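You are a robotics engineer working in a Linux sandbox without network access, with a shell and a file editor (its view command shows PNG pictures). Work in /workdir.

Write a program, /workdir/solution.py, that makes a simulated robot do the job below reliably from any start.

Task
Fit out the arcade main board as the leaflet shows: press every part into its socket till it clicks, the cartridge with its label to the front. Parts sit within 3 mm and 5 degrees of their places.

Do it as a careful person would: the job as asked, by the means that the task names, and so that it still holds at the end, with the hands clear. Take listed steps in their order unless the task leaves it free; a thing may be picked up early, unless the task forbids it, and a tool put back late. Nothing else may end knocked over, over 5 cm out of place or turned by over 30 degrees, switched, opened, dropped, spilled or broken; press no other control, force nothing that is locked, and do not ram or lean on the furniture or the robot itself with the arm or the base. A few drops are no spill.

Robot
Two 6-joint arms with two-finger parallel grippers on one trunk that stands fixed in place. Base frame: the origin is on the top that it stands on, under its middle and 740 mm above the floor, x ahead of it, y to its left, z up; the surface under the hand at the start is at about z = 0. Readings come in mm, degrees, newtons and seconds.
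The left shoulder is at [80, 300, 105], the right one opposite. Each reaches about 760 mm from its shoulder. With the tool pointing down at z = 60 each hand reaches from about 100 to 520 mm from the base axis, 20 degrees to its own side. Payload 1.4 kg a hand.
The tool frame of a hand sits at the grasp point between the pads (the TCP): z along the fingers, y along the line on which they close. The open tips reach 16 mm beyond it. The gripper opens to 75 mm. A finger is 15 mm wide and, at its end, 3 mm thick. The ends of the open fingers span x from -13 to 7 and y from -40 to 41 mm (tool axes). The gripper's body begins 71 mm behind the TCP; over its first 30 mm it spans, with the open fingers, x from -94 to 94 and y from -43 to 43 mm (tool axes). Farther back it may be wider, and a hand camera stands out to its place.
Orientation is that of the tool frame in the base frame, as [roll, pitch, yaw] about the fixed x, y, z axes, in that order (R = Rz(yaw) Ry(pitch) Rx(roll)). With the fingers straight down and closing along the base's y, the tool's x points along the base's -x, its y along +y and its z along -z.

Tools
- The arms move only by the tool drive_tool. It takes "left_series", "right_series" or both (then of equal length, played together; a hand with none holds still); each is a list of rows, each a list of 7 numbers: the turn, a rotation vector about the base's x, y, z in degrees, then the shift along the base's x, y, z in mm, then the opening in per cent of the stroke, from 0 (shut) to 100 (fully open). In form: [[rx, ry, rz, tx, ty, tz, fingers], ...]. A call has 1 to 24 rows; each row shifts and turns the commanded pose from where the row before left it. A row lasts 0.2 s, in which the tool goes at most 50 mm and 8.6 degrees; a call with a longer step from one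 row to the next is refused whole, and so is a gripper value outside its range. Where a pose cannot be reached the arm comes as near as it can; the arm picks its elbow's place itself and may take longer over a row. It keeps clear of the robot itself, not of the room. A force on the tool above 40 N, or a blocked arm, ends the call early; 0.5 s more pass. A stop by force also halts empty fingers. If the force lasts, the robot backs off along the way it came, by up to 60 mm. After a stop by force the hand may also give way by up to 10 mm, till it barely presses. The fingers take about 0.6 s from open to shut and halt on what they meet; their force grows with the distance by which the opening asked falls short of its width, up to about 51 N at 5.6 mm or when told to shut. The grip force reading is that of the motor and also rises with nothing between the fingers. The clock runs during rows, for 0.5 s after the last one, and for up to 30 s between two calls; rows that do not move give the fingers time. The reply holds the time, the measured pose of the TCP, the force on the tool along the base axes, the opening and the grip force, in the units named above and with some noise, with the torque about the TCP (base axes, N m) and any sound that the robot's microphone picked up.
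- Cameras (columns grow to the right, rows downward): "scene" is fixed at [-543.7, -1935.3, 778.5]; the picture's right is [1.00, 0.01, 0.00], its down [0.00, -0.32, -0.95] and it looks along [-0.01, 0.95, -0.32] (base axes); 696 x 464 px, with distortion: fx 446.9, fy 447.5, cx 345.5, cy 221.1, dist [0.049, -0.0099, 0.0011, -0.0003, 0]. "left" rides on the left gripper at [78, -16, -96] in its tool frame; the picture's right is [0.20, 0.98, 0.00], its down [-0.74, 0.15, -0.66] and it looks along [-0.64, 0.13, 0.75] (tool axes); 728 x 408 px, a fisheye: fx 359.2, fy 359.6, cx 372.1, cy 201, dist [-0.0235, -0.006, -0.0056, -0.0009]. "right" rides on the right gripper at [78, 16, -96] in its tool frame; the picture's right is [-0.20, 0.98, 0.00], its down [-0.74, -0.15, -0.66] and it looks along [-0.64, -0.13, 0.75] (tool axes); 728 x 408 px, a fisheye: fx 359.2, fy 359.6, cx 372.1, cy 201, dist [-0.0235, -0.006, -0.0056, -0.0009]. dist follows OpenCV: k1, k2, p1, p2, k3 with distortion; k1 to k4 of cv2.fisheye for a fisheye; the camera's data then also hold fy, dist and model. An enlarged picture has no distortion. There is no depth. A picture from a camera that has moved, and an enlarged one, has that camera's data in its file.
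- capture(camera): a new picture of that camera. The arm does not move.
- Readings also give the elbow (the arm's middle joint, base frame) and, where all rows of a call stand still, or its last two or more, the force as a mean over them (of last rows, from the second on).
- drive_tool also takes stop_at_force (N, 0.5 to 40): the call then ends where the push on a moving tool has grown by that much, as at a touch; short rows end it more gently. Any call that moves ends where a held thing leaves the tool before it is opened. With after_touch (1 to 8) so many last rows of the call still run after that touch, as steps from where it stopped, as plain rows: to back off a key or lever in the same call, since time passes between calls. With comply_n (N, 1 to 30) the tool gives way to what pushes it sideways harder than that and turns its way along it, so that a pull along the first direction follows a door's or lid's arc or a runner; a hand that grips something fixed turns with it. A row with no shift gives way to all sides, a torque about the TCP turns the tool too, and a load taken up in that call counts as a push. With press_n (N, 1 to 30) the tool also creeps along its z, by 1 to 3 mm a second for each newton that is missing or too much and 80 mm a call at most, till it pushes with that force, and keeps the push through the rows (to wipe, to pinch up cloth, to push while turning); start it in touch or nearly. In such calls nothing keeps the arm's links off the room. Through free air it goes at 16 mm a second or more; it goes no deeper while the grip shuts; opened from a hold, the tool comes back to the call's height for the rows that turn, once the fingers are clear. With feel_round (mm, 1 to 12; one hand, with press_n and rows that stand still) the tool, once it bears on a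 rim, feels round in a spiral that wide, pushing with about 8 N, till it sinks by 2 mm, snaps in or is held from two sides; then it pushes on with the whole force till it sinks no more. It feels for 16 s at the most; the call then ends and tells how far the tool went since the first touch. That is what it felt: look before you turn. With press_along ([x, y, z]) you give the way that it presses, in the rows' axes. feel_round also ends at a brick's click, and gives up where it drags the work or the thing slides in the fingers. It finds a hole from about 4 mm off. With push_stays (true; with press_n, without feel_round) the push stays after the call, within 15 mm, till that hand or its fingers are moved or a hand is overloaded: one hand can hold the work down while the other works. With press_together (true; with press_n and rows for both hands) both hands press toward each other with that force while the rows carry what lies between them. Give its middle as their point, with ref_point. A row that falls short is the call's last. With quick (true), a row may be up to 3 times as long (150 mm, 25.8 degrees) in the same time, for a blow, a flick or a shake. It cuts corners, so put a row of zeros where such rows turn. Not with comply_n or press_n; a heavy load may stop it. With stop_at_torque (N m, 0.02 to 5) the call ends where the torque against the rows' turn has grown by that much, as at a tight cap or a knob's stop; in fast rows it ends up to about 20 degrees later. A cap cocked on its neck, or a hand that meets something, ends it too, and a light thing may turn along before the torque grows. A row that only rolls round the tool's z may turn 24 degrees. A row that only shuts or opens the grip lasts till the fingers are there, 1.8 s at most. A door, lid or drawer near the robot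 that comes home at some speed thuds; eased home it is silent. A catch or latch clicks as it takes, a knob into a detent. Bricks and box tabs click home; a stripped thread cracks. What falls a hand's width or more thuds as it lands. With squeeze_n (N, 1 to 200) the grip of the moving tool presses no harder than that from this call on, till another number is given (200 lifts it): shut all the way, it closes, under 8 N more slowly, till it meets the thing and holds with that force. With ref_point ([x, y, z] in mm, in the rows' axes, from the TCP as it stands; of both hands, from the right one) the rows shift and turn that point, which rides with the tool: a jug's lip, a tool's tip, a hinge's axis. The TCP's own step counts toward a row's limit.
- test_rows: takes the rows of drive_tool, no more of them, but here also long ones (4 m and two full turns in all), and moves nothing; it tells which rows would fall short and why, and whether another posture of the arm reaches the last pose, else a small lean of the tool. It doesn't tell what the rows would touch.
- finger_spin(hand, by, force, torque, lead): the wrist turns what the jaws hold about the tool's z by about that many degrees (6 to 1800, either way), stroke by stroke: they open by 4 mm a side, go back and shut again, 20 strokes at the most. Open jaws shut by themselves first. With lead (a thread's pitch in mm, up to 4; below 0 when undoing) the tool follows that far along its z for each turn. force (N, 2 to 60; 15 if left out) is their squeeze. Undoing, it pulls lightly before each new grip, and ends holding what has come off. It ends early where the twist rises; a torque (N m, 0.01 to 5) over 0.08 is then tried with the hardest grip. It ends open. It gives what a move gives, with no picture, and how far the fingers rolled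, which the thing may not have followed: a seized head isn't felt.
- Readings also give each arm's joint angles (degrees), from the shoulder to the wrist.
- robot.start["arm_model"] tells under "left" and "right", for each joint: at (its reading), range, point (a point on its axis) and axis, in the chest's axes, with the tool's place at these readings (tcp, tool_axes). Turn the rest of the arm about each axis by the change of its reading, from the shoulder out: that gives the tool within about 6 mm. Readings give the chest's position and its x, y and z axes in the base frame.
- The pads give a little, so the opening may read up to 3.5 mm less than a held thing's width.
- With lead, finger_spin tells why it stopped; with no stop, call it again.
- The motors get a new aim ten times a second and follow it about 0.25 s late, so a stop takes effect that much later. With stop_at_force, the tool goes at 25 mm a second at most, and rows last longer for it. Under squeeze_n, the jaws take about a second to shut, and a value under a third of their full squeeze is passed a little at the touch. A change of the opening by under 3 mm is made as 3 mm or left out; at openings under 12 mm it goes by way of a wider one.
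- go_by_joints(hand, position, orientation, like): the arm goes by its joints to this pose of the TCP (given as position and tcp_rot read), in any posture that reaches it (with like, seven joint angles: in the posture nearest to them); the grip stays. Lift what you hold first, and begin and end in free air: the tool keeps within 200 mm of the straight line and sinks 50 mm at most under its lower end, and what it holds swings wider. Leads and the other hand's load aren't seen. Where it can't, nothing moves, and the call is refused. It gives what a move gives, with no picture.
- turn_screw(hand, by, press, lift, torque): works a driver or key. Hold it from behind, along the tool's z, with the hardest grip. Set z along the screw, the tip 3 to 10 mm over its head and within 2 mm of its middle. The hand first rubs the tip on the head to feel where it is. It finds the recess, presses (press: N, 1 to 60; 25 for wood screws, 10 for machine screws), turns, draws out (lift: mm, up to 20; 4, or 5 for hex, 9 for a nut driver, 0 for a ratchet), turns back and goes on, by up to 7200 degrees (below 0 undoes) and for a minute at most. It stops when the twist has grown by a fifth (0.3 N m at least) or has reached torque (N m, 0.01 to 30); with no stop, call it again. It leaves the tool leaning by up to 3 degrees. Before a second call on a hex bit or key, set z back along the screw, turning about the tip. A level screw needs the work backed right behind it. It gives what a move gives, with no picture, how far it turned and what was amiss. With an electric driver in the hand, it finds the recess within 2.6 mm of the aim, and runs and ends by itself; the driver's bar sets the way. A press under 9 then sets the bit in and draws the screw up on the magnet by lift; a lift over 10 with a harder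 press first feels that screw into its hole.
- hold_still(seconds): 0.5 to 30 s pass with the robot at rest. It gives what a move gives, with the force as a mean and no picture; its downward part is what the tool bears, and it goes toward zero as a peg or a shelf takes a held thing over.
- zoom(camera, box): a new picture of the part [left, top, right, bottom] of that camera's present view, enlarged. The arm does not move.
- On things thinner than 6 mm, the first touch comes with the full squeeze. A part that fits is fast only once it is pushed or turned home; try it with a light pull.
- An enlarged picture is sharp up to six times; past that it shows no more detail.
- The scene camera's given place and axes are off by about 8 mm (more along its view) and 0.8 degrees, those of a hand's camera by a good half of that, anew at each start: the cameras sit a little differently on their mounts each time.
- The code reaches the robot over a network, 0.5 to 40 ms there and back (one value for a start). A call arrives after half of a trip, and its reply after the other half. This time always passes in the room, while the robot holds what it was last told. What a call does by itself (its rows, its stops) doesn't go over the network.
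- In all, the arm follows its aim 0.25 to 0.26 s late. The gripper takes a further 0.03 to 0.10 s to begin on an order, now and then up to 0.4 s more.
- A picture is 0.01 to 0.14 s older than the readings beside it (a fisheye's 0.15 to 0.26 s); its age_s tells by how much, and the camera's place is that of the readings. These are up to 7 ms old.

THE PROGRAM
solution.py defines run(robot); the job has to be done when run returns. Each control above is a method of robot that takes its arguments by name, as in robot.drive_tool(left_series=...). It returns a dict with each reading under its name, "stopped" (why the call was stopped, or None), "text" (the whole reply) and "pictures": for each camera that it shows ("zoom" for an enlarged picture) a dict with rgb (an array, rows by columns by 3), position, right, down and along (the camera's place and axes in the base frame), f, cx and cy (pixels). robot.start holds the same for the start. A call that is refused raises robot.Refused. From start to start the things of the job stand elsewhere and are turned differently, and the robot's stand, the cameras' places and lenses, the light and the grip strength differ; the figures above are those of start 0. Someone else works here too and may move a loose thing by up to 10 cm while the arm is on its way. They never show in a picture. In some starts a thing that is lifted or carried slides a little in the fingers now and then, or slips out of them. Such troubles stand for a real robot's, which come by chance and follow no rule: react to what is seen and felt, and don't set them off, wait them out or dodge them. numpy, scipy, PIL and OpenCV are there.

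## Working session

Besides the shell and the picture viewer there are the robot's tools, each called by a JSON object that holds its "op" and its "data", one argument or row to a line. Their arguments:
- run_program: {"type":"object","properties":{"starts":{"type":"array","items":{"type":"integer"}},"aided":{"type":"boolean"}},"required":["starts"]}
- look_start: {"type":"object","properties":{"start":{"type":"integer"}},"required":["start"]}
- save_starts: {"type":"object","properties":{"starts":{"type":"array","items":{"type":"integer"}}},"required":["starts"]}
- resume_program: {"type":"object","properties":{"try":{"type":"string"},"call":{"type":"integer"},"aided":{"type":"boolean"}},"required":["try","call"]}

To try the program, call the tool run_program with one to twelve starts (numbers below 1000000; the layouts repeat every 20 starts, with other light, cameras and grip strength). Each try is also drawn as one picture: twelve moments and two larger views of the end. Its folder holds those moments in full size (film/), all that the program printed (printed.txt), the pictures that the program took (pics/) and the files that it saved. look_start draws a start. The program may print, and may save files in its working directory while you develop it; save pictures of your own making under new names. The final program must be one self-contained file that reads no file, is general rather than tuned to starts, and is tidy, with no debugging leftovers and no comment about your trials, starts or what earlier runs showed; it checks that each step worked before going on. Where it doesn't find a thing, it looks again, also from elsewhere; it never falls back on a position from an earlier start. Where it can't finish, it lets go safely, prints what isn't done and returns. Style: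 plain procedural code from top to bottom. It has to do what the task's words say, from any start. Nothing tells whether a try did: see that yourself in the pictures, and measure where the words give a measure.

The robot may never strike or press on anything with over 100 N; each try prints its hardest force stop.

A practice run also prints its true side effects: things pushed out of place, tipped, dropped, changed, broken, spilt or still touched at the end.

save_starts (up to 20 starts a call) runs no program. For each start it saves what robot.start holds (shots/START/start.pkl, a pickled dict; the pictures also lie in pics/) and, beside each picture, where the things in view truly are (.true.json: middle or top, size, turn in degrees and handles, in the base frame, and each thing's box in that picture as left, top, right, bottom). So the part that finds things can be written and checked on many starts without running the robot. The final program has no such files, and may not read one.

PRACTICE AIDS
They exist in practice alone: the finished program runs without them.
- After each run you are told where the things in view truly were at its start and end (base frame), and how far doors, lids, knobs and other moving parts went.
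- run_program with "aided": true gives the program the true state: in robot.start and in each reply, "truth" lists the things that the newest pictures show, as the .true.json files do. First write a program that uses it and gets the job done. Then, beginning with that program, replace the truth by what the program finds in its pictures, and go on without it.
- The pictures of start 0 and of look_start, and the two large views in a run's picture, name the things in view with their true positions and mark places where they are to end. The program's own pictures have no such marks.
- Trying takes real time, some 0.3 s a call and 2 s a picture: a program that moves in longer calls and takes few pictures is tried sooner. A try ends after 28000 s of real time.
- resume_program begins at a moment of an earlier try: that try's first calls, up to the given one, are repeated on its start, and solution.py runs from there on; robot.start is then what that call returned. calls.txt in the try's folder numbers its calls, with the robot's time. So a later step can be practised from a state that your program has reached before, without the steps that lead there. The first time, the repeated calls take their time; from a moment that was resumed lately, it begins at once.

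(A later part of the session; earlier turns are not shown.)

View /workdir/v/a.png

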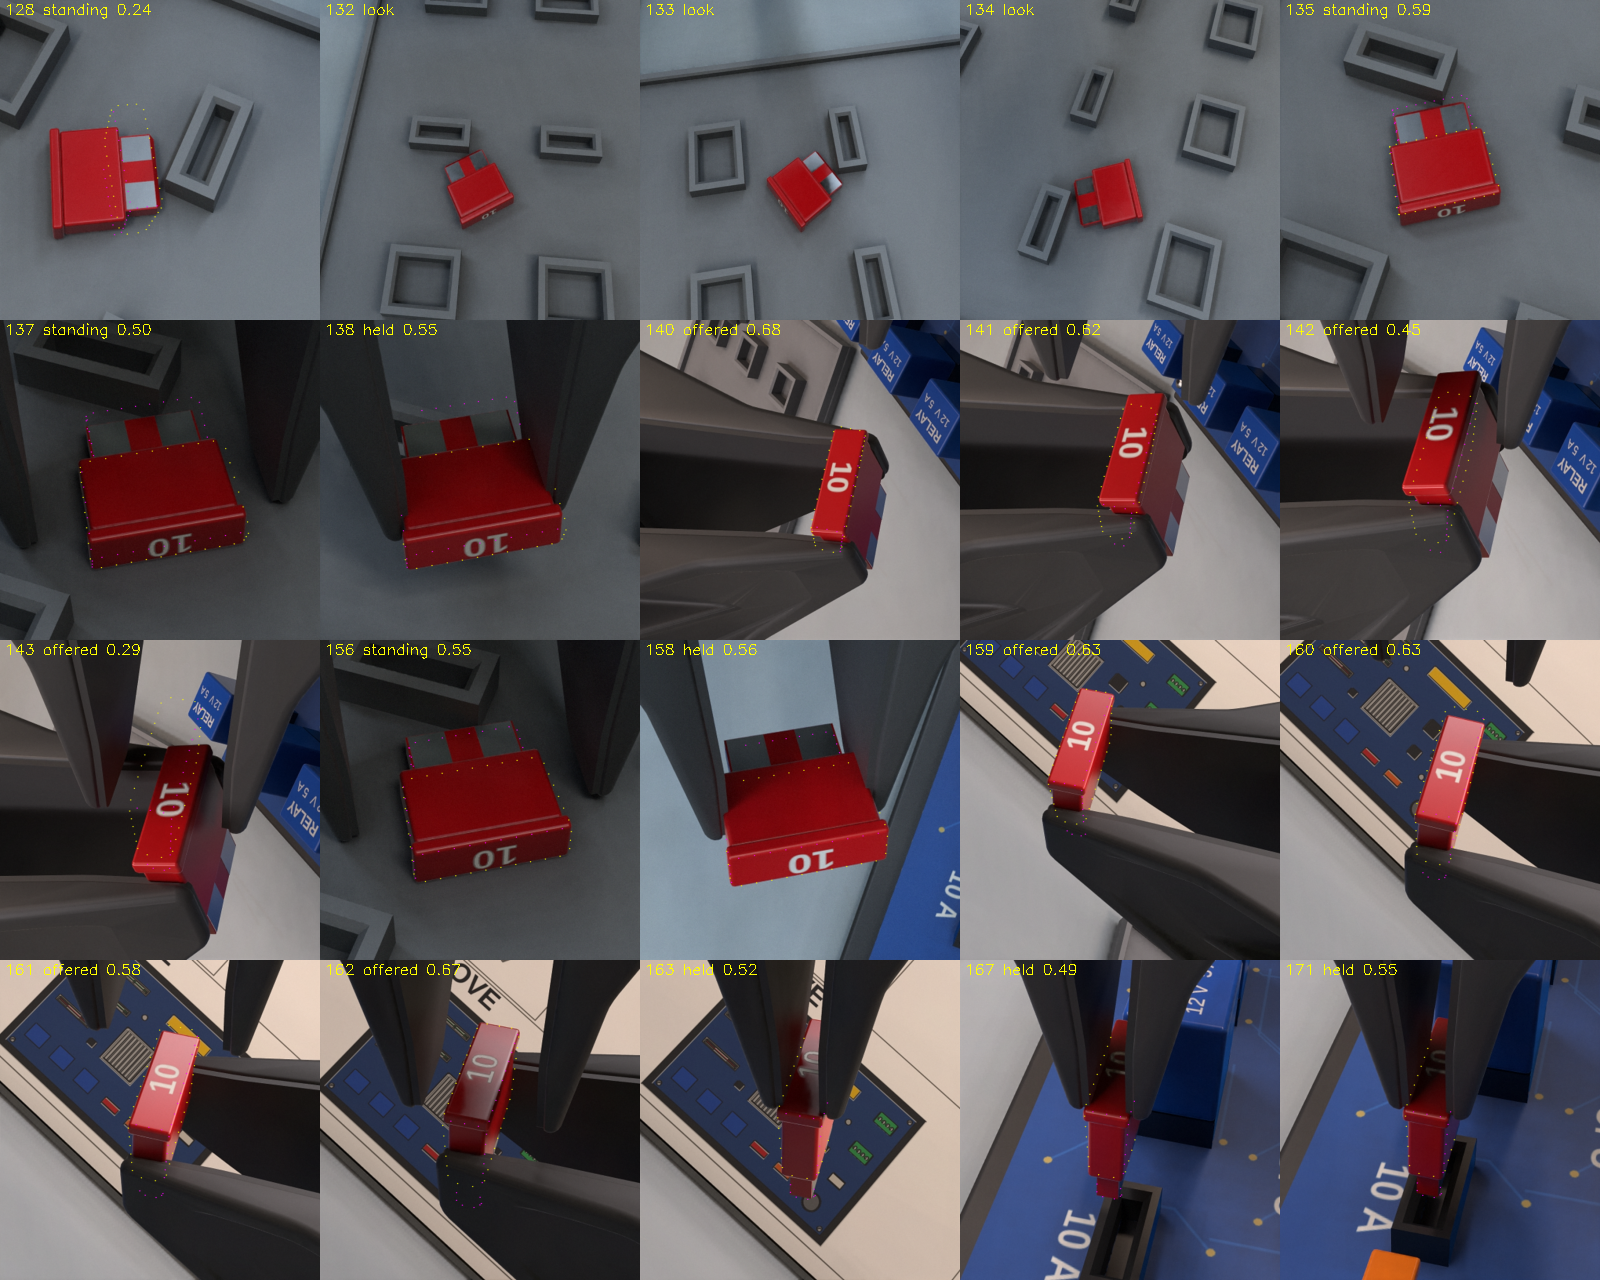

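```bash
cd /workdir/src; wc -l *.py; cat build.sh; cat p4_parts.py
```

```text
    35 dev_tail.py
    59 e1.py
   111 e2.py
   116 e3.py
   239 e4.py
   239 e5.py
   375 e6.py
   130 e7.py
     6 ed.py
   125 p0_head.py
   316 p1_geom.py
   271 p2_board.py
    43 p3_tray.py
   453 p4_parts.py
   245 p5_look.py
   311 p6_plan.py
   309 p7_work.py
   106 p9_run.py
    30 resume.py
    10 t_all.py
    55 t_dither.py
    98 t_drag.py
    22 t_feel.py
    17 t_meet.py
    13 t_off.py
     8 t_one.py
    20 t_push.py
    26 t_scatter.py
    79 t_survey.py
  3867 total
#!/bin/sh
cd /workdir/src; cat p[0-9]_*.py "$@" dev_tail.py > ../solution.py; python3 -m py_compile ../solution.py


# ---------------------------------------------------------------------------------------------
# Convex solids, each a list of planes (outward normal and offset)

def box(pose, half, low, top):
    normals = np.vstack([pose[:3, :3].T, -pose[:3, :3].T])
    return np.c_[normals, -normals @ pose[:3, 3] - (half[0], half[1], top, half[0], half[1], -low)]


def part_solid(kind, pose):
    model = KINDS[kind]
    return box(pose, np.maximum(model["half"], 2), 0, model["top"])


def part_corners(kind):
    x, y = KINDS[kind]["half"]
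    return np.array(list(itertools.product((-x, x), (-y, y), (0, KINDS[kind]["top"]))), float)


def seat(name):
    """The pose of the seated part in the board's frame."""
    return shift(*SOCKETS[name][1:4])


def board_solids(filled):
    """The board, its sockets and the parts in the filled ones, in the board's frame."""
    solids = [box(np.eye(4), BOARD_HALF, -PCB_TOP, 0)]
    for name, (kind, x, y, floor, mouth) in SOCKETS.items():
        outside = (7, 7) if kind == "knob" else np.add(KINDS[kind]["foot"], 2.9)
        solids.append(box(shift(x, y, 0), outside, 0, floor if kind == "knob" else mouth))
        if name in filled:
            solids.append(part_solid(kind, seat(name)))
    return solids + [box(shift(x, y, 0), (4, 4), 0, 9) for x, y in ((-27, 38), (64, 30), (68, -35))]


def tray_solids(side):
    """The rim and the nests of a tray, in the base frame."""
    solids = []
    for sign in (1, -1):
        solids.append(box(shift(sign * (TRAY_HALF[0] - 1.5), 0, 0), (1.5, TRAY_HALF[1]), 0, 9))
        solids.append(box(shift(0, sign * (TRAY_HALF[1] - 1.5), 0), (TRAY_HALF[0], 1.5), 0, 9))
    for name, (x, y) in NESTS[side].items():
        kind, _, _, floor, mouth = SOCKETS[name]
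        outside = (3, 3) if kind == "knob" else np.add(KINDS[kind]["foot"], 3.5)
        solids.append(box(shift(x, y, TRAY_FLOOR), outside, 0, min(mouth - floor, 9)))
    return carried(state["trays"][side], solids)


def leaflet_stand():
    """The space behind the trays, where the leaflet leans back on its stand."""
    return [np.array([[-0.93, 0, 0.37, 0.93 * (tray[0, 3] + TRAY_HALF[1] + 50)]])
            for side, tray in state["trays"].items() if side == "right"]


def obstacles(but=None):
    """All that stands on the bench, in the base frame, except one loose part and its nest."""
    solids = [solid for side in state["trays"] for solid in tray_solids(side)]
    solids += carried(state["board"], board_solids(state["filled"])) + leaflet_stand()
    if but is not None and but["nested"]:
        solids = [solid for solid in solids if clearance(place(but["pose"], [(0, 0, 3)]), [solid]) > 0]
    return solids + [part_solid(part["kind"], part["pose"]) for part in state["parts"] if part is not but]


def has_room(kind, pose, solids):
    """Tells whether a part could be at this pose without running deep into the solids."""
    model = KINDS[kind]
    x, y = np.maximum(np.subtract(model["half"], 4.5 if kind == "knob" else 2.5), 0)
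    inside = itertools.product(np.linspace(-x, x, 7), (-y, 0, y), np.linspace(model["low"] + 2.5, model["top"] - 2.5, 6))
    return clearance(place(pose, list(inside)), solids) > -0.5


def floor_at(point):
    """The height of the tray, the board or the bench under a point."""
    floors = [(tray, TRAY_HALF, TRAY_FLOOR) for tray in state["trays"].values()]
    for pose, half, height in floors + [(state["board"], BOARD_HALF, PCB_TOP)]:
        if np.all(np.abs(place(inverse(pose), (*point[:2], 0))[:2]) < half):
            return height
    return 0.0


def carried(pose, solids):
    return [planes @ inverse(pose) for planes in solids]


def hand_points(width):
    """Points all over the fingers and under the gripper's body, in the tool's frame."""
    points = []
    for z in (16, 13, 10, 6, 2, -2, -7, -12, -18, -24, -31, -39, -47, -55):
        back, thick = (np.interp(-z, -FINGER[:, 0], FINGER[:, i]) for i in (1, 2))
        ys = width / 2 + np.linspace(0, thick, int(thick / 4) + 2)
        points += [(x, side * y, z) for x in (back, 5.7) for y in ys for side in (1, -1)]
        points += [(x, side * y, z) for x in np.arange(back, 5.7, 3.0 if z > -10 else 6.0)
                   for y in ys[[0, -1]] for side in (1, -1)]
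    points += [(x, y, -71) for x in np.linspace(-94, 94, 25) for y in np.linspace(-43, 43, 9)]
    return np.array(points + [(110, y, -96) for y in (-40, 0, 40)], float)


def clearance(points, solids):
    """About how far the nearest of the points is from the solids."""
    return min(((points @ planes[:, :3].T + planes[:, 3]).max(1).min() for planes in solids), default=99.0)


def finger_solids(pose, width):
    solids = []
    for side in (1, -1):
        for lower, upper in ((0, 3), (2, 5)):
            corners = [(x, side * (width / 2 + y), z) for z, back, thick in FINGER[lower:upper]
                       for x in (back, 5.7) for y in (0, thick)]
            solids.append(np.unique(ConvexHull(place(pose, corners)).equations.round(5), axis=0))
    return solids


def hand_solids(width):
    """Fingers, body and camera of a hand, in the tool's frame."""
    return finger_solids(np.eye(4), width) + [box(shift(8, 0, 0), (102, 43), -130, -71)]


def hidden(eye, points, solids, margin):
    """Tells for each point whether one of the solids stands between it and the eye."""
    behind = np.zeros(len(points), bool)
    for planes in solids:
        rate = (points - eye) @ planes[:, :3].T
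        meets = -(planes[:, :3] @ eye + planes[:, 3] - margin) / np.where(rate == 0, 1e-9, rate)
        enters, leaves = np.where(rate < 0, meets, 0).max(1), np.where(rate < 0, 1, meets).min(1)
        behind |= enters < np.minimum(leaves, 1)
    return behind


# ---------------------------------------------------------------------------------------------
# Matching the outline of a part to pictures

def colour_mask(picture, hue):
    """How much each pixel, from 0 to 1, looks like a part of this hue."""
    maps = picture.setdefault("maps", {})
    if hue in maps:
        return maps[hue]
    if "hsv" not in maps:
        rgb = cv2.GaussianBlur(picture["rgb"].astype(np.float32), (0, 0), 0.9)
        few = rgb[::7, ::7].reshape(-1, 3) + 1
        grey = few[(few.max(1) < 1.45 * few.min(1)) & (few.min(1) > 45)]
        cast = np.median(grey / grey.mean(1, keepdims=True), 0) if len(grey) > 300 else 1
        maps["hsv"] = cv2.cvtColor((rgb / cast).astype(np.float32), cv2.COLOR_RGB2HSV)
    tone, saturation, value = np.moveaxis(maps["hsv"], 2, 0)
    plain = np.clip((0.33 - saturation) / 0.1, 0, 1)
    scale = picture["f"] / np.clip(picture["camera"][2, 3] - 15, 110, 260)
    if hue == "striped":
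        disc = cv2.getStructuringElement(cv2.MORPH_ELLIPSE, (int(3.5 * scale) | 1,) * 2)
        lines = cv2.morphologyEx(np.log(value + 15), cv2.MORPH_TOPHAT, disc) * plain
        disc = cv2.getStructuringElement(cv2.MORPH_ELLIPSE, (int(7.5 * scale) | 1,) * 2)
        mask = np.clip((cv2.morphologyEx(lines, cv2.MORPH_CLOSE, disc) - 0.1) / 0.15, 0, 1)
    elif hue in ("white", "dark"):
        small = cv2.resize(np.clip(value, 0, 255).astype(np.uint8), None, fx=0.125, fy=0.125)
        ground = cv2.resize(cv2.medianBlur(small, int(7 * scale) | 1), value.shape[::-1])
        ratio = (value + 5) / (ground + 5.0)
        mask = plain * np.clip((ratio - 1.08) / 0.2 if hue == "white" else (0.97 - ratio) / 0.15, 0, 1)
    else:
        inside = (hue[1] - hue[0]) / 2 - np.abs(wrap(tone - np.mean(hue)))
        mask = (np.clip(inside / 4 + 0.5, 0, 1) * np.clip((saturation - 0.24) / 0.14, 0, 1)
                * np.clip((value * saturation - 8) / 10, 0, 1))
    maps[hue] = mask.astype(np.float32)
    return maps[hue]


def edge_maps(picture, hue, blur):
    """At a blur in pixels: the edges by direction, and the colour mask with its slopes."""
    maps = picture.setdefault("maps", {})
    blur = 1.4 ** max(round(np.log(blur) / np.log(1.4)), 0)
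    gain = 2.5 * blur / 8
    if blur not in maps:
        light = cv2.GaussianBlur(np.sqrt(picture["rgb"].astype(np.float32) + 10), (0, 0), blur)
        du, dv = cv2.Sobel(light, -1, 1, 0) * gain, cv2.Sobel(light, -1, 0, 1) * gain
        tensor = np.dstack([(du * du).sum(2), (du * dv).sum(2), (dv * dv).sum(2)])
        near = cv2.dilate(np.sqrt(tensor[..., 0] + tensor[..., 2]), np.ones((int(3 * blur) | 1,) * 2))
        maps[blur] = tensor / (cv2.GaussianBlur(near, (0, 0), blur)[..., None] + 0.7) ** 2
    if (hue, blur) not in maps:
        mask = cv2.GaussianBlur(colour_mask(picture, hue), (0, 0), blur)
        maps[hue, blur] = np.dstack([cv2.Sobel(mask, -1, 1, 0) * gain, cv2.Sobel(mask, -1, 0, 1) * gain, mask])
    return maps[blur], maps[hue, blur]


def prism_lines(x, y, low, top, corners=4, taper=0.0):
    """The edges of a box, or with more corners of a round post: two ends and two faces' normals."""
    ring = np.array([(x, y, 0), (-x, y, 0), (-x, -y, 0), (x, -y, 0)], float)
    if corners > 4:
        ring = np.array([turn(2, 360 * i / corners)[:3, 0] * x for i in range(corners)])
    sides = np.cross(np.roll(ring, -1, 0) - ring, UP)
    sides /= np.linalg.norm(sides, axis=1, keepdims=True)
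    upper, lower = ring + top * UP, ring - taper * np.sign(ring) + low * UP
    lines = []
    for i, side in enumerate(sides):
        j = (i + 1) % corners
        lines += [(upper[i], upper[j], side, UP), (lower[i], lower[j], side, -UP),
                  (lower[i], upper[i], side, sides[i - 1])]
    return lines


def along_lines(lines, spacing):
    """Points along edges, the edges' directions and the normals of their two faces."""
    rows = []
    for a, b, first, second in np.array(lines, float):
        length = np.linalg.norm(b - a)
        count = round(length / spacing / (4 if first @ second == 1 else 1) + 0.35)
        rows += [(a + (b - a) * (i + 0.5) / count, (b - a) / length, first, second) for i in range(count)]
    return np.moveaxis(np.array(rows), 1, 0)


def part_edges(kind, spacing):
    model = KINDS[kind]
    x, y = np.array(model["half"]) - model["edge"]
    low, top = model["low"] + model["edge"], model["top"] - model["edge"]
    if kind == "heat sink":
        fins = [((at, -y, top), (at, y, top), UP, UP)
                for fin in np.linspace(-19.4, 19.4, 9) for at in (fin - 0.6, fin + 0.6)]
        return along_lines(prism_lines(x, y, top - 0.3, top) + fins, spacing)
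    lines = prism_lines(x, y, low, top, 24 if kind == "knob" else 4, model.get("taper", 0))
    if "card" in kind:
        # Seen edge on, only its short edges tell where a card ends, so they count for more.
        lines += 6 * [line for line in lines if np.linalg.norm(line[0] - line[1]) < 2]
    if model["low"]:
        lines += [line for line in prism_lines(*model["foot"], model["sole"], model["low"]) if line[3][2] < 1]
    return along_lines(lines, spacing)


def foot_edges(kind):
    """The edges that tell a part's foot from its top: a card's contacts, the knob's hole, a stub."""
    (x, y), low = KINDS[kind]["foot"], KINDS[kind]["low"]
    if "card" in kind:
        lines = [((at, side * y, 1), (at, side * y, 4), (0, side, 0), (0, side, 0))
                 for at in np.arange(3 - x, x - 3, 0.7) for side in (1, -1)]
    elif kind == "knob":
        lines = [(a, b, -UP, -UP) for a, b, _, face in prism_lines(3.2, 3.2, 0, 1, 16) if face[2] < 0]
    else:
        lines = [line for line in prism_lines(x, y, KINDS[kind].get("sole", 0), low) if line[3][2] < 1]
    return along_lines(lines, 0.7)


def outline(picture, kind, pose, lowest=0.0, solids=(), spacing=2.0):
    """The edge points of a part that a picture shows, with their outward normals in the picture.

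    rim marks those where the part's colour ends; share tells how much of all is in sight.
    """
    edges, maps = state.setdefault("edges", {}), picture.setdefault("maps", {})
    if (kind, spacing) not in edges:
        edges[kind, spacing] = part_edges(kind, spacing)
    if "fingers" not in maps:
        maps["fingers"] = finger_solids(picture["tool"], picture["width"])
    points, along, first, second = edges[kind, spacing]
    model, view = KINDS[kind], inverse(picture["camera"]) @ pose
    eye, stub = inverse(view)[:3, 3], points[:, 2] < model["low"]
    rays = eye - points
    faces = np.array([(rays * first).sum(1) > 0, (rays * second).sum(1) > 0])
    rim, bend = faces.sum(0) == 1, (first * second).sum(1)
    out = np.cross(along, rays)
    out *= (np.where((out * (first + second)).sum(1) > 0, 1, -1) / np.linalg.norm(out, axis=1))[:, None]
    points = points + model["edge"] * ~stub[:, None] * np.where(rim[:, None], out, (first + second) / 2 ** 0.5)
    facing = (rim | faces.all(0) & ((bend < 0.5) | (bend == 1))) & (points[:, 2] >= lowest - 0.01)
    if model["low"] > lowest:
        halves = (box(np.eye(4), model["half"], model["low"], model["top"]), stub), \
                 (box(np.eye(4), model["foot"], model["sole"], model["low"]), ~stub)
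        for solid, others in halves:
            facing &= ~(others & hidden(eye, points, [solid], 0.3))
            if "plain" in model:
                rim &= ~(others & hidden(eye, points - rays, [solid], 0.3))
        rim &= ~stub | ("plain" in model)
    if kind == "knob":
        brow = faces.all(0) & (second[:, 2] > 0)
        out[brow] *= np.sign(out[brow, 2:])
        rim = brow | rim & (faces[0] | (second[:, 2] == 0))
    if "card" in kind:
        rim &= points[:, 2] > 5
    points, along, out, rim = points[facing], along[facing], out[facing], rim[facing]
    spots = pixels(picture, place(view, points))
    run = pixels(picture, place(view, points + 0.1 * along)) - spots
    lengths = np.linalg.norm(run, axis=1) + 1e-9
    normals = run[:, ::-1] * (1, -1) / lengths[:, None]
    normals *= np.sign(((pixels(picture, place(view, points + 0.1 * out)) - spots) * normals).sum(1))[:, None]
    shown = (spots > 4).all(1) & (spots < np.array(picture["rgb"].shape[1::-1]) - 5).all(1)
    shown &= ~hidden(picture["camera"][:3, 3], place(pose, points), [*maps["fingers"], *solids], 0.7)
    return dict(points=points[shown], normals=normals[shown], rim=rim[shown],
                lengths=lengths[shown], share=lengths[shown].sum() / lengths.sum())


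def likeness(picture, kind, drawn, poses, blur):
    """How well, up to 1, an outline matches the picture at each of these poses; blur is in mm."""
    points, normals, rim, lengths = (drawn[key] for key in ("points", "normals", "rim", "lengths"))
    if rim.sum() < 3:
        return np.zeros(len(poses))
    views = inverse(picture["camera"]) @ poses
    seen = points @ views[:, :3, :3].transpose(0, 2, 1) + views[:, None, :3, 3]
    hue = KINDS[kind]["hue"]
    edges, colour = edge_maps(picture, hue, blur * picture["f"] / max(seen[..., 2].mean(), 50))
    spots = pixels(picture, seen)
    u, v = normals.T
    sharp = np.sqrt((sample(edges, spots) * np.c_[u * u, 2 * u * v, v * v]).sum(2).clip(0))
    colour = sample(colour, spots)
    step = -(colour[:, rim, :2] * normals[rim]).sum(2) @ lengths[rim] / lengths[rim].sum()
    share = 0.5 if blur > 0.4 else 0.3
    if hue in ("white", "dark") and np.linalg.norm((picture["tool"] - poses[0])[:3, 3]) < SHADOW:
        share = 0
    weights = np.where(rim, 1.0, 0.6) * lengths
    return (1 - share) * sharp @ weights / weights.sum() + share * step


def motions(steps):
    """Many small poses at once, as nudge() gives one."""
    poses = np.tile(np.eye(4), (len(steps), 1, 1))
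    poses[:, :3, :3] = Rotation.from_rotvec(steps[:, :3], degrees=True).as_matrix()
    poses[:, :3, 3] = steps[:, 3:]
    return poses


def fit_part(pictures, kind, pose, frame, spread, blurs, stiff=0.004, lowest=0.0, solids=()):
    """Improves a part's pose; gives it with its likeness.

    The pose may turn and shift along the axes of the frame by about the six spreads.
    """
    random, spread = np.random.default_rng(0), np.asarray(spread, float)
    mean, scatter, inner = np.zeros(6), np.eye(6), inverse(frame) @ pose
    for blur in blurs:
        best = frame @ nudge(mean * spread) @ inner
        drawn = [outline(picture, kind, best, lowest, solids, 1.0 if blur < 0.5 else 2.0) for picture in pictures]
        shares = np.array([each["share"] for each in drawn]) + 1e-6
        for _ in range(4):
            tries = np.vstack([mean, mean + random.standard_normal((250, 6)) @ np.linalg.cholesky(scatter).T])
            poses = frame @ motions(tries * spread) @ inner
            match = shares @ [likeness(picture, kind, each, poses, blur)
                              for picture, each in zip(pictures, drawn)] / shares.sum()
            elite = tries[np.argsort(stiff * (tries ** 2).sum(1) - match)[:20]]
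            mean = elite.mean(0)
            scatter = 0.2 * scatter + 1.1 * np.cov(elite.T) + 1e-6 * np.eye(6)
        scatter = 1.5 * scatter + np.diag(np.minimum(0.3 * blur / (spread + 1e-9), 0.3) ** 2)
    return frame @ nudge(mean * spread) @ inner, match.max()


def middle_of(kind):
    return np.array([0, 0, (KINDS[kind]["low"] + KINDS[kind]["top"]) / 2])


def about_middle(kind, pose):
    """The level frame at the middle of a part's body."""
    return level(*place(pose, middle_of(kind)), heading(pose))


def underside(kind, pose):
    """The height of a part's lowest point."""
    model = KINDS[kind]
    if kind == "knob":
        return place(pose, [(0, 0, 0), (0, 0, model["top"])])[:, 2].min() - 10 * np.hypot(*pose[2, :2])
    corners = [(x * half[0], y * half[1], z) for x in (1, -1) for y in (1, -1) for half, z in
               ((model["foot"], 0), (model["half"], model["low"]), (model["half"], model["top"]))]
    return place(pose, corners)[:, 2].min()


def upright(pose):
    return pose[2, 2] > 0.94


def rests(kind):
    """The ways a part can rest on a floor, its middle over the origin; the upright one first."""
    ways = [np.eye(4), turn(0, 90), turn(0, 180), turn(1, 90)]
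    ways = ways[:1 if kind == "heat sink" else 2 if "card" in kind or kind == "knob" else 4]
    return [shift(*-place(way, middle_of(kind))[:2], -underside(kind, way)) @ way for way in ways]


def search_parts(pictures, kind, tiles, ways, solids=()):
    """Poses at which a part of this kind may rest on these tiles, with their likeness, the best first."""
    model, found = KINDS[kind], []
    offsets = np.array(list(itertools.product(np.arange(-7, 8, 2.0), repeat=2)))
    slides = motions(np.c_[np.zeros((len(offsets), 3)), offsets, np.zeros(len(offsets))])
    masks = [cv2.dilate(edge_maps(picture, model["hue"], 4)[1][..., 2], np.ones((45, 45))) for picture in pictures]
    for rest in ways:
        tops = np.array(tiles) + (0, 0, place(rest, part_corners(kind))[:, 2].max() - 4)
        shade = [sample(mask, pixels(picture, place(inverse(picture["camera"]), tops))[None])[0]
                 for picture, mask in zip(pictures, masks)]
        circle = 1 if kind == "knob" and upright(rest) else 360 if model["low"] and abs(rest[2, 2]) < 0.5 else 180
        yaws = range(0, circle, 6 if model["half"][0] > 15 else 12)
        for tile in np.nonzero(np.sort(shade, 0)[-2:].mean(0) > (0.3 if kind != "knob" else 0.1))[0]:
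            best = 0, None
            for yaw in yaws:
                pose = level(*tiles[tile], yaw) @ rest
                drawn = [outline(picture, kind, pose, sunk_in(kind, pose), spacing=4.0) for picture in pictures]
                shares = np.array([each["share"] for each in drawn])
                match = shares @ [likeness(picture, kind, each, slides @ pose, 1.3)
                                  for picture, each in zip(pictures, drawn)] / (0.3 + shares.sum())
                if match.max() > best[0]:
                    best = match.max(), slides[match.argmax()] @ pose
            if best[0] > 0.15 and has_room(kind, shift(0, 0, 3) @ best[1], solids):
                found.append(best)
    fits, starts = [], []
    spread, blurs = ((1, 1, 4, 1, 1, 1), (1.0, 0.6)) if len(ways) == 1 else ((9, 9, 6, 2, 2, 2), (1.6, 1.0, 1.0, 0.6))
    for _, pose in sorted(found, key=lambda each: -each[0]):
        if len(fits) < 5 * len(ways) and all(
                apart(kind, pose, other) > 9 or np.abs(pose - other)[2, :3].max() > 0.5 for other in starts):
            starts.append(pose)
            fits.append(fit_part(pictures, kind, pose, about_middle(kind, pose), spread, blurs,
                                 lowest=sunk_in(kind, pose)))
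    fits.sort(key=lambda each: -each[1])
    return fits


def apart(kind, pose, other):
    return np.linalg.norm(place(pose - other, middle_of(kind)))


def sunk_in(kind, pose):
    """How much of a part's outline a nest may hide from below."""
    return (6.0 if "card" in kind else KINDS[kind]["low"]) * upright(pose)


def foot_signs(picture, kind, pose):
    """Above zero if the picture shows the part's foot where this pose has it, below if it doesn't."""
    model, view = KINDS[kind], inverse(picture["camera"]) @ pose
    points, along, first, second = foot_edges(kind)
    eye = inverse(view)[:3, 3]
    spots = pixels(picture, place(view, points))
    shown = np.maximum(((eye - points) * first).sum(1), ((eye - points) * second).sum(1)) > 20
    shown &= (spots > 4).all(1) & (spots < len(picture["rgb"]) - 5).all(1)
    shown &= ~hidden(picture["camera"][:3, 3], place(pose, points), finger_solids(picture["tool"], picture["width"]), 1)
    if model["low"]:
        shown &= ~hidden(eye, points, [box(np.eye(4), model["half"], model["low"], model["top"])], 0.5)
    u, v = (pixels(picture, place(view, points + 0.1 * along)) - spots).T
    edges = sample(edge_maps(picture, model["hue"], 0.4 * picture["f"] / view[2, 3])[0], spots[None])[0]
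    sharp = np.sqrt((edges * np.c_[v * v, -2 * u * v, u * u]).sum(1).clip(0) / (u * u + v * v + 1e-12))
    return (shown * (sharp - 0.3)).mean()


def foot_first(pictures, kind, pose, leans):
    """Of the ways in which a part's body fills about the same place, the one that its foot bears out."""
    model, middle, best = KINDS[kind], shift(*middle_of(kind)), (-9.0, pose)
    size = np.array([*model["half"], (model["top"] - model["low"]) / 2])
    for (axis, angle), spin, lean in itertools.product(((0, 0), (0, 90), (0, 180), (0, 270), (1, 90), (1, 270)),
                                                       (0,) if kind == "knob" else (0, 90), leans):
        way = turn(axis, angle) @ turn(2, spin)
        if np.abs(np.abs(way[:3, :3] @ size) - size).max() > 3.1:
            continue
        trial = pose @ middle @ way @ turn(0, lean) @ inverse(middle)
        trial, match = fit_part(pictures, kind, trial, about_middle(kind, trial), (5, 5, 4, 2, 2, 2),
                                (1.6, 1.0, 0.6, 0.4), lowest=sunk_in(kind, trial))
        gap = underside(kind, trial) - floor_at(place(trial, middle_of(kind)))
        signs = np.mean([foot_signs(picture, kind, trial) for picture in pictures])
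        score = match + signs + 0.06 * upright(trial) - 0.03 * max(-gap - 2, 0) - 0.006 * max(gap - 2, 0)
        say("      way", axis, angle, spin, lean, "match %.2f signs %.2f gap %.1f score %.2f" % (match, signs, gap, score), "tilt %.0f" % np.degrees(np.arccos(trial[2, 2])))  #D
        if score > best[0]:
            best = score, trial
    return best[1]


def tiles_round(middle, half):
    """Points on the floor, 15 mm apart, over a rectangle about a level pose."""
    points = [place(middle, (x, y, 0)) for x in np.arange(-half[0], half[0] + 1, 15)
              for y in np.arange(-half[1], half[1] + 1, 15)]
    return [(x, y, floor_at((x, y))) for x, y, _ in points]
```

```bash
cd /workdir/src; cat p0_head.py p5_look.py
```

```text
"""Fit out the arcade main board: every part pressed into its socket, in the leaflet's order.

Lengths are in mm, angles in degrees, forces in N.  A pose is a 4 x 4 matrix in the base frame.
The yellow vias of the board tell where a hand's camera truly is; from them the program learns
the errors of both arms, and it aims each part by a picture that shows part and board together.
"""
import itertools

import cv2
import numpy as np
from scipy.optimize import least_squares
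from scipy.spatial import ConvexHull, cKDTree
from scipy.spatial.transform import Rotation

# ---------------------------------------------------------------------------------------------
# The robot

SIDE = {"left": 1, "right": -1}
OTHER = {"left": "right", "right": "left"}
JOINT_LOW = np.array([-140.0, -85.0, -86.0, -176.0, -86.0, -117.0])
JOINT_HIGH = np.array([140.0, 115.0, 83.0, -3.0, 86.0, 117.0])
# Degrees by which each joint gives way to one N m.
JOINT_GIVE = np.array([0.72, 0.74, 0.82, 6.5, 6.4, 5.7])
# Degrees of command that each joint's friction swallows, and a shake that dies away through them.
STICTION = np.array([0.25, 0.7, -0.7, 0.35, 0.35, 0.35])
SHAKE = (2.3, -2.0, 1.7, -1.4, 1.2, -1.0, 0.8, -0.6)
CLEAR_HEIGHT = 90.0
PARK = (230.0, 400.0)
# This near the hand, its shadow makes a white or dark part look like the tray.
SHADOW = 75.0
STROKE = 75.0
LEANS = (0, -10, 10, -20, 20, -30, 30)
# How far back a hand waits before the two meet.
STAND_OFF = 80.0
TIP = 16.0
# Sections of a finger: height along the tool's z, least x, thickness.
FINGER = np.array([(16, -5.5, 2.5), (0, -22, 7), (-16, -40, 11), (-38, -71, 17), (-55, -95, 29)])
# Errors of an arm: joint zeros (6), sag of joints 2 to 5 per N m (4), lean and shift of its
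# foot (2 + 3), turn and shift of its camera (3 + 3).
ERROR_MEAN = np.r_[np.zeros(6), 0.02, 0.1, 0.8, 0.7, np.zeros(11)]
ERROR_SPREAD = np.r_[[2.0] * 6, 0.05, 0.08, 0.3, 0.3, 0.8, 0.8, [1.0] * 3, [0.3] * 3, [3.0] * 3]

# ---------------------------------------------------------------------------------------------
# The board: origin in the middle of its blue face, x to the right, y to the back

PCB_TOP = 16.0
VIAS = np.array([
    (-107.75, 51.54), (-102.90, -24.80), (-92.05, 43.49), (-84.48, 36.69), (-82.03, -0.63),
    (-81.73, -54.67), (-72.44, -43.36), (-57.50, -69.86), (-57.19, 48.65), (-57.17, 52.07),
    (-54.16, -5.63), (-53.52, 23.65), (-53.47, -42.82), (-42.73, -33.21), (-42.32, 12.62),
    (-36.30, 38.20), (-20.73, 64.06), (-17.31, -43.21), (-14.88, -37.37), (-8.84, 30.86),
    (-5.31, -73.65), (-1.86, -55.06), (-0.44, -34.79), (7.70, -41.78), (8.38, 25.58),
    (10.72, 49.11), (12.38, 44.48), (17.26, 39.56), (21.22, -10.64), (22.82, -23.66),
    (29.55, -21.66), (38.97, -4.93), (40.26, 44.34), (51.54, 22.90), (53.23, -40.48),
    (55.54, 45.34), (57.94, 61.29), (58.07, -49.07), (58.68, 13.61), (61.67, 58.86),
    (62.53, -35.01), (62.94, 52.45), (62.96, -3.43), (69.66, -23.35), (75.93, -62.61),
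    (75.95, -65.25), (80.48, -7.37), (83.52, -11.64), (84.24, -23.94), (100.47, -45.62),
    (100.74, -39.60), (101.05, -59.78), (106.07, -8.02), (107.65, 37.88), (108.30, 72.44),
    (116.21, 13.34), (119.15, -11.22)])
BOARD_HALF = np.array([128.0, 88.0])
TRAY_HALF = np.array([85.0, 98.0])
TRAY_FLOOR = 5.0
# The nests in the trays, by the socket whose part each holds; axes as the board's.
NESTS = {
    "left": {"CPU": (42, -45), "SOUND": (-42, -50), "RAM 2": (-36, 10), "RAM 1": (-36, 66), "GAME": (45, 45)},
    "right": {"USB": (48, -12), "KEYS": (-48, 50), "STICK": (0, 50), "K1": (-48, -60), "K2": (0, -60),
              "K3": (48, -60), "VOL": (48, 50), "5 A": (-48, -12), "10 A": (0, -12)},
}

# The sockets in the leaflet's order: the part that each takes, its x and y, and the heights of
# its floor and its mouth.
SOCKETS = {
    "CPU": ("heat sink", -10, -3, -0.2, 4.8),
    "SOUND": ("sound card", -88, -8, -0.2, 5.8),
    "RAM 2": ("memory card", -78, 30, -0.2, 5.8),
    "RAM 1": ("memory card", -78, 62, -0.2, 5.8),
    "GAME": ("cartridge", 24, 58, -0.2, 11.8),
    "USB": ("dongle", 96, -26, -0.2, 8.8),
    "KEYS": ("plug", 96, 56, -0.2, 6.8),
    "STICK": ("plug", 96, 14, -0.2, 6.8),
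    "K1": ("relay", -98, -54, -0.2, 6.8),
    "K2": ("relay", -62, -54, -0.2, 6.8),
    "K3": ("relay", -26, -54, -0.2, 6.8),
    "VOL": ("knob", 90, -60, 6.0, 16.0),
    "5 A": ("orange fuse", 46, -56, -0.2, 6.8),
    "10 A": ("red fuse", 12, -56, -0.2, 6.8),
}

# ---------------------------------------------------------------------------------------------
# The parts: origin in the middle of the foot, x along the long side, the front towards -y.
#   half: half length and width of the body, which reaches from low to top
#   edge: its rounding; taper: by how much it is narrower below
#   foot: half length and width below the body; sole: the height at which it is seen to end
#   tips: height of the fingertips that press it home; waist: of the pads that hand it over
#   free: how far it sinks into its socket under a light push, at the least; push: the most it gets
#   hue: range of its colour; plain: the foot has it too; mark: dark spots that only the front has
#   sure: the likeness that a clear picture of it reaches

KINDS = {
    "heat sink": dict(half=(20, 20), low=0, top=24, edge=0, foot=(20, 20), tips=9, waist=6,
                      free=3, push=27, hue="striped", sure=0.45),
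    "sound card": dict(half=(21, 0.8), low=0, top=36, edge=0, foot=(21, 0.8), tips=16, waist=7,
                       free=3, push=22, hue=(-20, 11), sure=0.46),
    "memory card": dict(half=(34, 0.8), low=0, top=31, edge=0, foot=(34, 0.8), tips=14, waist=7,
                        free=3, push=22, hue=(100, 170), sure=0.46),
    "cartridge": dict(half=(28, 6), low=12, top=62, edge=1.5, foot=(26, 4), sole=0.5, tips=38, waist=24,
                      free=3, push=32, hue=(36, 65), sure=0.5, plain=True,
                      mark=[(x, z) for x in (-19, -16, 16, 19) for z in (33, 39, 45)]),
    "dongle": dict(half=(8.5, 4), low=10, top=35, edge=1.5, foot=(6, 2.3), sole=1.1, tips=18, waist=12,
                   free=0.5, push=22, hue="white", sure=0.4),
    "plug": dict(half=(12, 7), low=7, top=23, edge=0.6, foot=(10, 3.5), sole=0.5, tips=10, waist=7.5,
                 free=0.5, push=22, hue=(100, 170), sure=0.55, plain=True),
    "relay": dict(half=(11, 9), low=7, top=29, edge=1.0, foot=(8, 6), sole=0.75, tips=13, waist=9,
                  free=0.5, push=22, hue=(205, 245), sure=0.55),
    "knob": dict(half=(10, 10), low=0, top=18, edge=1.0, foot=(10, 10), tips=5, waist=4,
                 free=3, push=22, hue="dark", sure=0.34),
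    "orange fuse": dict(half=(10, 3), low=8.3, top=21, edge=0.3, foot=(7.5, 1.7), sole=1.7, tips=10, waist=8.5,
                        free=0.5, push=22, hue=(11, 36), sure=0.5, taper=0.6),
    "red fuse": dict(half=(10, 3), low=8.3, top=21, edge=0.3, foot=(7.5, 1.7), sole=1.7, tips=10, waist=8.5,
                     free=0.5, push=22, hue=(-20, 11), sure=0.5, taper=0.6),
}
TRAY_KINDS = {"left": list(KINDS)[:4], "right": list(KINDS)[4:]}

# What the program knows at present; run() fills it.
state = {}


# ---------------------------------------------------------------------------------------------
# Looking round

def view_pose(hand, target, height, roll=0.0, side=0.0, ahead=-0.3):
    """A reachable pose from which the camera looks at a point from a tool height, or None."""
    for lean in range(0, 41, 5):
        pose = facing(hand, *target[:2], height, roll, lean, side)
        for _ in range(3):
            camera = pose @ lens_mount(hand)
            ray = camera[:3, :3] @ (0, ahead, 1)
            hit = camera[:3, 3] + ray * (target[2] - camera[2, 3]) / ray[2]
            pose = facing(hand, *(pose[:2, 3] + target[:2] - hit[:2]), height, roll, lean, side)
        if (reach(hand, pose) > 4 and in_bounds(hand, pose)
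                and clearance(place(pose, hand_points(STROKE)), [TRUNK] + leaflet_stand()) > 15):
            return pose
    return None


def use(hand):
    """Gets the other hand out of the way."""
    if state["busy"] not in (None, hand):
        park(state["busy"])
    state["busy"] = hand


def find_board(hand):
    """Looks for the board from afar, then for its vias; tells whether it was found."""
    use(hand)
    for x, y, z in ((250, 220, 155), (300, 110, 140), (330, 300, 140), (220, 40, 130)):
        fly(hand, eased(hand, facing(hand, x, y * SIDE[hand], z, 0, 3)), None if state["held"][hand] else STROKE)
        middle = blue_patch(wide_picture(hand))
        pose = None if middle is None else view_pose(hand, middle, 130)
        if pose is not None:
            fly(hand, pose)
            picture = zoom(hand, 0, -0.25, 0.55)
            board = see_board(picture)
            if board is not None:
                note_view(picture, board)
                if not state["calibrated"][hand]:
                    fit_arms()
                return True
    return False


def calibrate(hand):
    """Looks at the board from several sides and learns the arm's errors from it."""
    use(hand)
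    pictures = []
    for height, roll, side, dx, dy in VIEWS:
        aim = state["board"][:3, 3] + (dx, dy * SIDE[hand], 0)
        pose = view_pose(hand, aim, height, roll * SIDE[hand], side)
        if pose is not None and fly(hand, pose, STROKE):
            pictures.append(zoom(hand, 0, -0.25, 0.55))
            board = see_board(pictures[-1])
            if board is not None:
                note_view(pictures[-1], board)
            elif not find_board(hand):
                return
    fit_arms()
    if hand not in state["tips"] and len(pictures) > 2:
        tips = find_fingertips(hand, pictures)
        if tips is not None:
            state["tips"][hand] = tips
            fit_arms()
    state["calibrated"][hand] = True
    say(hand, "vias", [p["vias"] for p in pictures], "tips", hand in state["tips"], "rms", fit_arms()[42:].std().round(2))  #D


def find_tray(hand):
    use(hand)
    pictures = []
    for x, y in ((250, 290), (330, 220), (300, 380), (240, 160), (210, 400), (380, 300)):
        fly(hand, eased(hand, facing(hand, x, y * SIDE[hand], 160)), STROKE)
        pictures.append(zoom(hand, 0, -0.4, 0.8))
        tray = see_tray(hand, pictures) if len(pictures) > 1 else None
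        if tray is not None:
            state["trays"][hand] = tray
            return True
    return False


def front_first(pictures, kind, pose):
    """The pose, turned half round if the part's front mark is on its other side."""
    model, darkness, weights = KINDS[kind], np.zeros(2), np.zeros(2)
    ways = [pose, pose @ turn(2, 180)]
    for picture, way in itertools.product(pictures, (0, 1)):
        eye = picture["camera"][:3, 3]
        points = place(ways[way], [(x, -model["half"][1], z) for x, z in model["mark"]])
        slant = (points.mean(0) - eye) @ ways[way][:3, 1] / np.linalg.norm(points.mean(0) - eye)
        spots = pixels(picture, place(inverse(picture["camera"]), points))
        shown = ~hidden(eye, points, finger_solids(picture["tool"], picture["width"]), 1.0)
        shown &= (spots > 0).all(1) & (spots < len(picture["rgb"])).all(1)
        if slant > 0.1 and shown.any():
            dark = 1 - sample(colour_mask(picture, model["hue"]), spots[None, shown]).mean()
            darkness[way] += slant * shown.mean() * (dark - 0.3)
            weights[way] += slant * shown.mean()
    say("   front", kind, (darkness / (weights + 1e-9)).round(2), weights.round(2))  #D
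    return ways[int(darkness[1] > darkness[0])]


def views_of(point, half):
    """Pictures of a place from three sides; half is the tangent of half their field."""
    for hand in sorted(SIDE, key=lambda hand: -SIDE[hand] * point[1]):
        target = np.array([*point[:2], floor_at(point) + 10])
        poses = [view_pose(hand, target, 130, roll, 0, -0.45) for roll in (0, 75, -75)]
        poses = [pose for pose in poses if pose is not None]
        if len(poses) > 1:
            use(hand)
            return [zoom(hand, 0, -0.4, half) for pose in poses if fly(hand, pose, STROKE)]
    return []


def side_of(kind):
    return "left" if kind in TRAY_KINDS["left"] else "right"


def lacking(kind):
    """How many parts of a kind are neither seated nor found."""
    needed = sum(socket[0] == kind and name not in state["filled"] for name, socket in SOCKETS.items())
    return needed - len(known(kind))


def nest_of(kind, pose, within):
    """The nest or empty socket in which a part at this pose stands, as the pose of its foot; or None."""
    places = [(name, state["trays"][side] @ shift(x, y, TRAY_FLOOR))
              for side in state["trays"] for name, (x, y) in NESTS[side].items()]
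    places += [(name, state["board"] @ seat(name)) for name in SOCKETS if name not in state["filled"]]
    for name, nest in places:
        skew = wrap(2 * (heading(pose) - heading(nest))) / 2
        if (KINDS[SOCKETS[name][0]]["foot"] == KINDS[kind]["foot"] and pose[2, 2] > 0.996
                and np.linalg.norm((pose - nest)[:2, 3]) < within and (abs(skew) < 4.5 or kind == "knob")):
            return nest
    return None


def note_part(pictures, kind, pose, nest):
    """Lists a part, set down on what it rests on."""
    if "mark" in KINDS[kind]:
        pose = front_first(pictures, kind, pose)
    elif upright(pose) and pose[:3, 0] @ state["board"][:3, 0] < 0:
        pose = pose @ turn(2, 180)
    floor = floor_at(place(pose, middle_of(kind)))
    if nest is not None:
        skew = wrap(2 * (heading(pose) - heading(nest))) / 2
        pose = levelled(pose, floor if floor == TRAY_FLOOR else pose[2, 3]) @ turn(2, -skew)
    elif pose[2, 2] > 0.996 and abs(pose[2, 3] - floor) < 3:
        pose = levelled(pose, floor)
    elif not upright(pose) and underside(kind, pose) < floor + 3.5:
        pose = shift(0, 0, floor - underside(kind, pose)) @ pose
    state["parts"].append(dict(kind=kind, pose=pose, nested=nest is not None))
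    say("  found", kind, pose[:3, 3].round(1), "heading %.0f tilt %.0f" % (heading(pose), np.degrees(np.arccos(min(pose[2, 2], 1)))), "nested" * (nest is not None))  #D


def note_parts(pictures, kind, tiles, standing):
    """Lists the lacking parts of a kind: those that plainly stand, then the likeliest in any way of resting."""
    sure = KINDS[kind]["sure"]
    plain = [(pose, match) for pose, match in standing if match > sure + 0.08 or nest_of(kind, pose, 2.5) is not None]
    for fits in (plain, None):
        if fits is None and lacking(kind) > 0:
            fits = search_parts(pictures, kind, tiles, rests(kind), obstacles())
            fits = sorted(fits + [(pose, match + 0.03) for pose, match in standing], key=lambda each: -each[1])
        say("  fits", kind, [round(float(match), 2) for _, match in fits or ()][:6])  #D
        for pose, match in fits or ():
            nest = nest_of(kind, pose, 2.5)
            solids = obstacles(dict(pose=pose, nested=nest is not None)) + state["phantoms"]
            if (match > min(sure, 0.48) and lacking(kind) > 0 and has_room(kind, shift(0, 0, 2) @ pose, solids)
                    and -4 < underside(kind, pose) - floor_at(place(pose, middle_of(kind))) < 14):
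                leans = (0,) if match > sure + 0.08 else (0, -25, 25)
                turned = pose if nest is not None else foot_first(pictures, kind, pose, leans)
                note_part(pictures, kind, pose if upright(pose) and upright(turned) else turned, nest)


def survey(side):
    """Finds a tray and lists the parts in it anew; tells whether it found the tray."""
    if not find_tray(side):
        return False
    tray = state["trays"][side]
    state["parts"] = [part for part in state["parts"] if part["kind"] not in TRAY_KINDS[side]]
    pictures, tiles = views_of(tray[:3, 3], 0.62), tiles_round(tray, (75, 90))
    for i, picture in enumerate(pictures): keep(picture, "tray", n=COUNT[0] - len(pictures) + 1 + i)  #D
    standing = {kind: search_parts(pictures, kind, tiles, rests(kind)[:1])
                for kind in TRAY_KINDS[side] if lacking(kind) > 0 and pictures}
    # The parts that stand in their nests tell the tray's pose better than its rim does.
    pairs = [(pose, nest_of(kind, pose, 8)) for kind, fits in standing.items() for pose, match in fits[:lacking(kind)]
             if kind != "knob" and match > KINDS[kind]["sure"] - 0.1]
    pairs = [(pose, nest) for pose, nest in pairs if nest is not None]
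    if pairs:
        skew = np.median([wrap(2 * (heading(pose) - heading(nest))) / 2 for pose, nest in pairs])
        turned = tray @ turn(2, skew)
        offset = np.median([(pose - turned @ inverse(tray) @ nest)[:2, 3] for pose, nest in pairs], 0)
        state["trays"][side] = shift(*offset, 0) @ turned
        say("  tray by", len(pairs), offset.round(1), round(skew, 1))  #D
    for kind, fits in standing.items():
        note_parts(pictures, kind, tiles, fits)
    return True


def look_for(kind, point, radius):
    """Looks for a lacking part round a point; tells whether it found one."""
    before, pictures = lacking(kind), views_of(point, 0.62 if radius > 50 else 0.28)
    for i, picture in enumerate(pictures): keep(picture, "look", middle=point, n=COUNT[0] - len(pictures) + 1 + i)  #D
    if pictures:
        tiles = [tile for tile in tiles_round(shift(*point[:2], 0), (radius, radius))
                 if np.linalg.norm(np.subtract(tile, point)[:2]) < radius + 8]
        note_parts(pictures, kind, tiles, search_parts(pictures, kind, tiles, rests(kind)[:1]))
    return lacking(kind) < before


def forget(part):
    state["parts"] = [other for other in state["parts"] if other is not part]


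def known(kind):
    return [part for part in state["parts"] if part["kind"] == kind]


def hunt(kind):
    """Looks for a lacking part in its tray, then ever farther from there and from where it was lost."""
    side = side_of(kind)
    find_board(side)
    if survey(side) and known(kind):
        return True
    tray = state["trays"][side][:3, 3]
    lost = state["lost"].get(kind, tray)
    spots = [tray + (x, y, 0) for x in (-125, -20, 85) for y in range(-480, 481, 120) if (x, y) != (-20, 0)]
    spots.sort(key=lambda spot: np.linalg.norm((spot - tray)[:2]) + 2 * np.linalg.norm((spot - lost)[:2]))
    return any(look_for(kind, spot, 90) for spot in spots[:14])


def inspect(part):
    """Takes a closer look at how a fallen part lies; tells whether it is truly there."""
    forget(part)
    if look_for(part["kind"], place(part["pose"], middle_of(part["kind"])), 15):
        state["parts"][-1]["inspected"] = True
        return True
    state["phantoms"].append(part_solid(part["kind"], part["pose"]))
    return False


TRUNK = box(np.eye(4), (50, 50), 0, 600)
ROBOT = [TRUNK] + [box(shift(60, 300 * side, 0), (40, 102), 0, 20) for side in SIDE.values()]
VIEWS = ((125, 70, 8, -30, 30), (95, 30, -10, 40, 40), (95, -30, 0, -50, 0),
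         (120, -80, 8, 0, -30), (95, -60, -8, 20, 40), (100, 0, 8, -20, -40))
```

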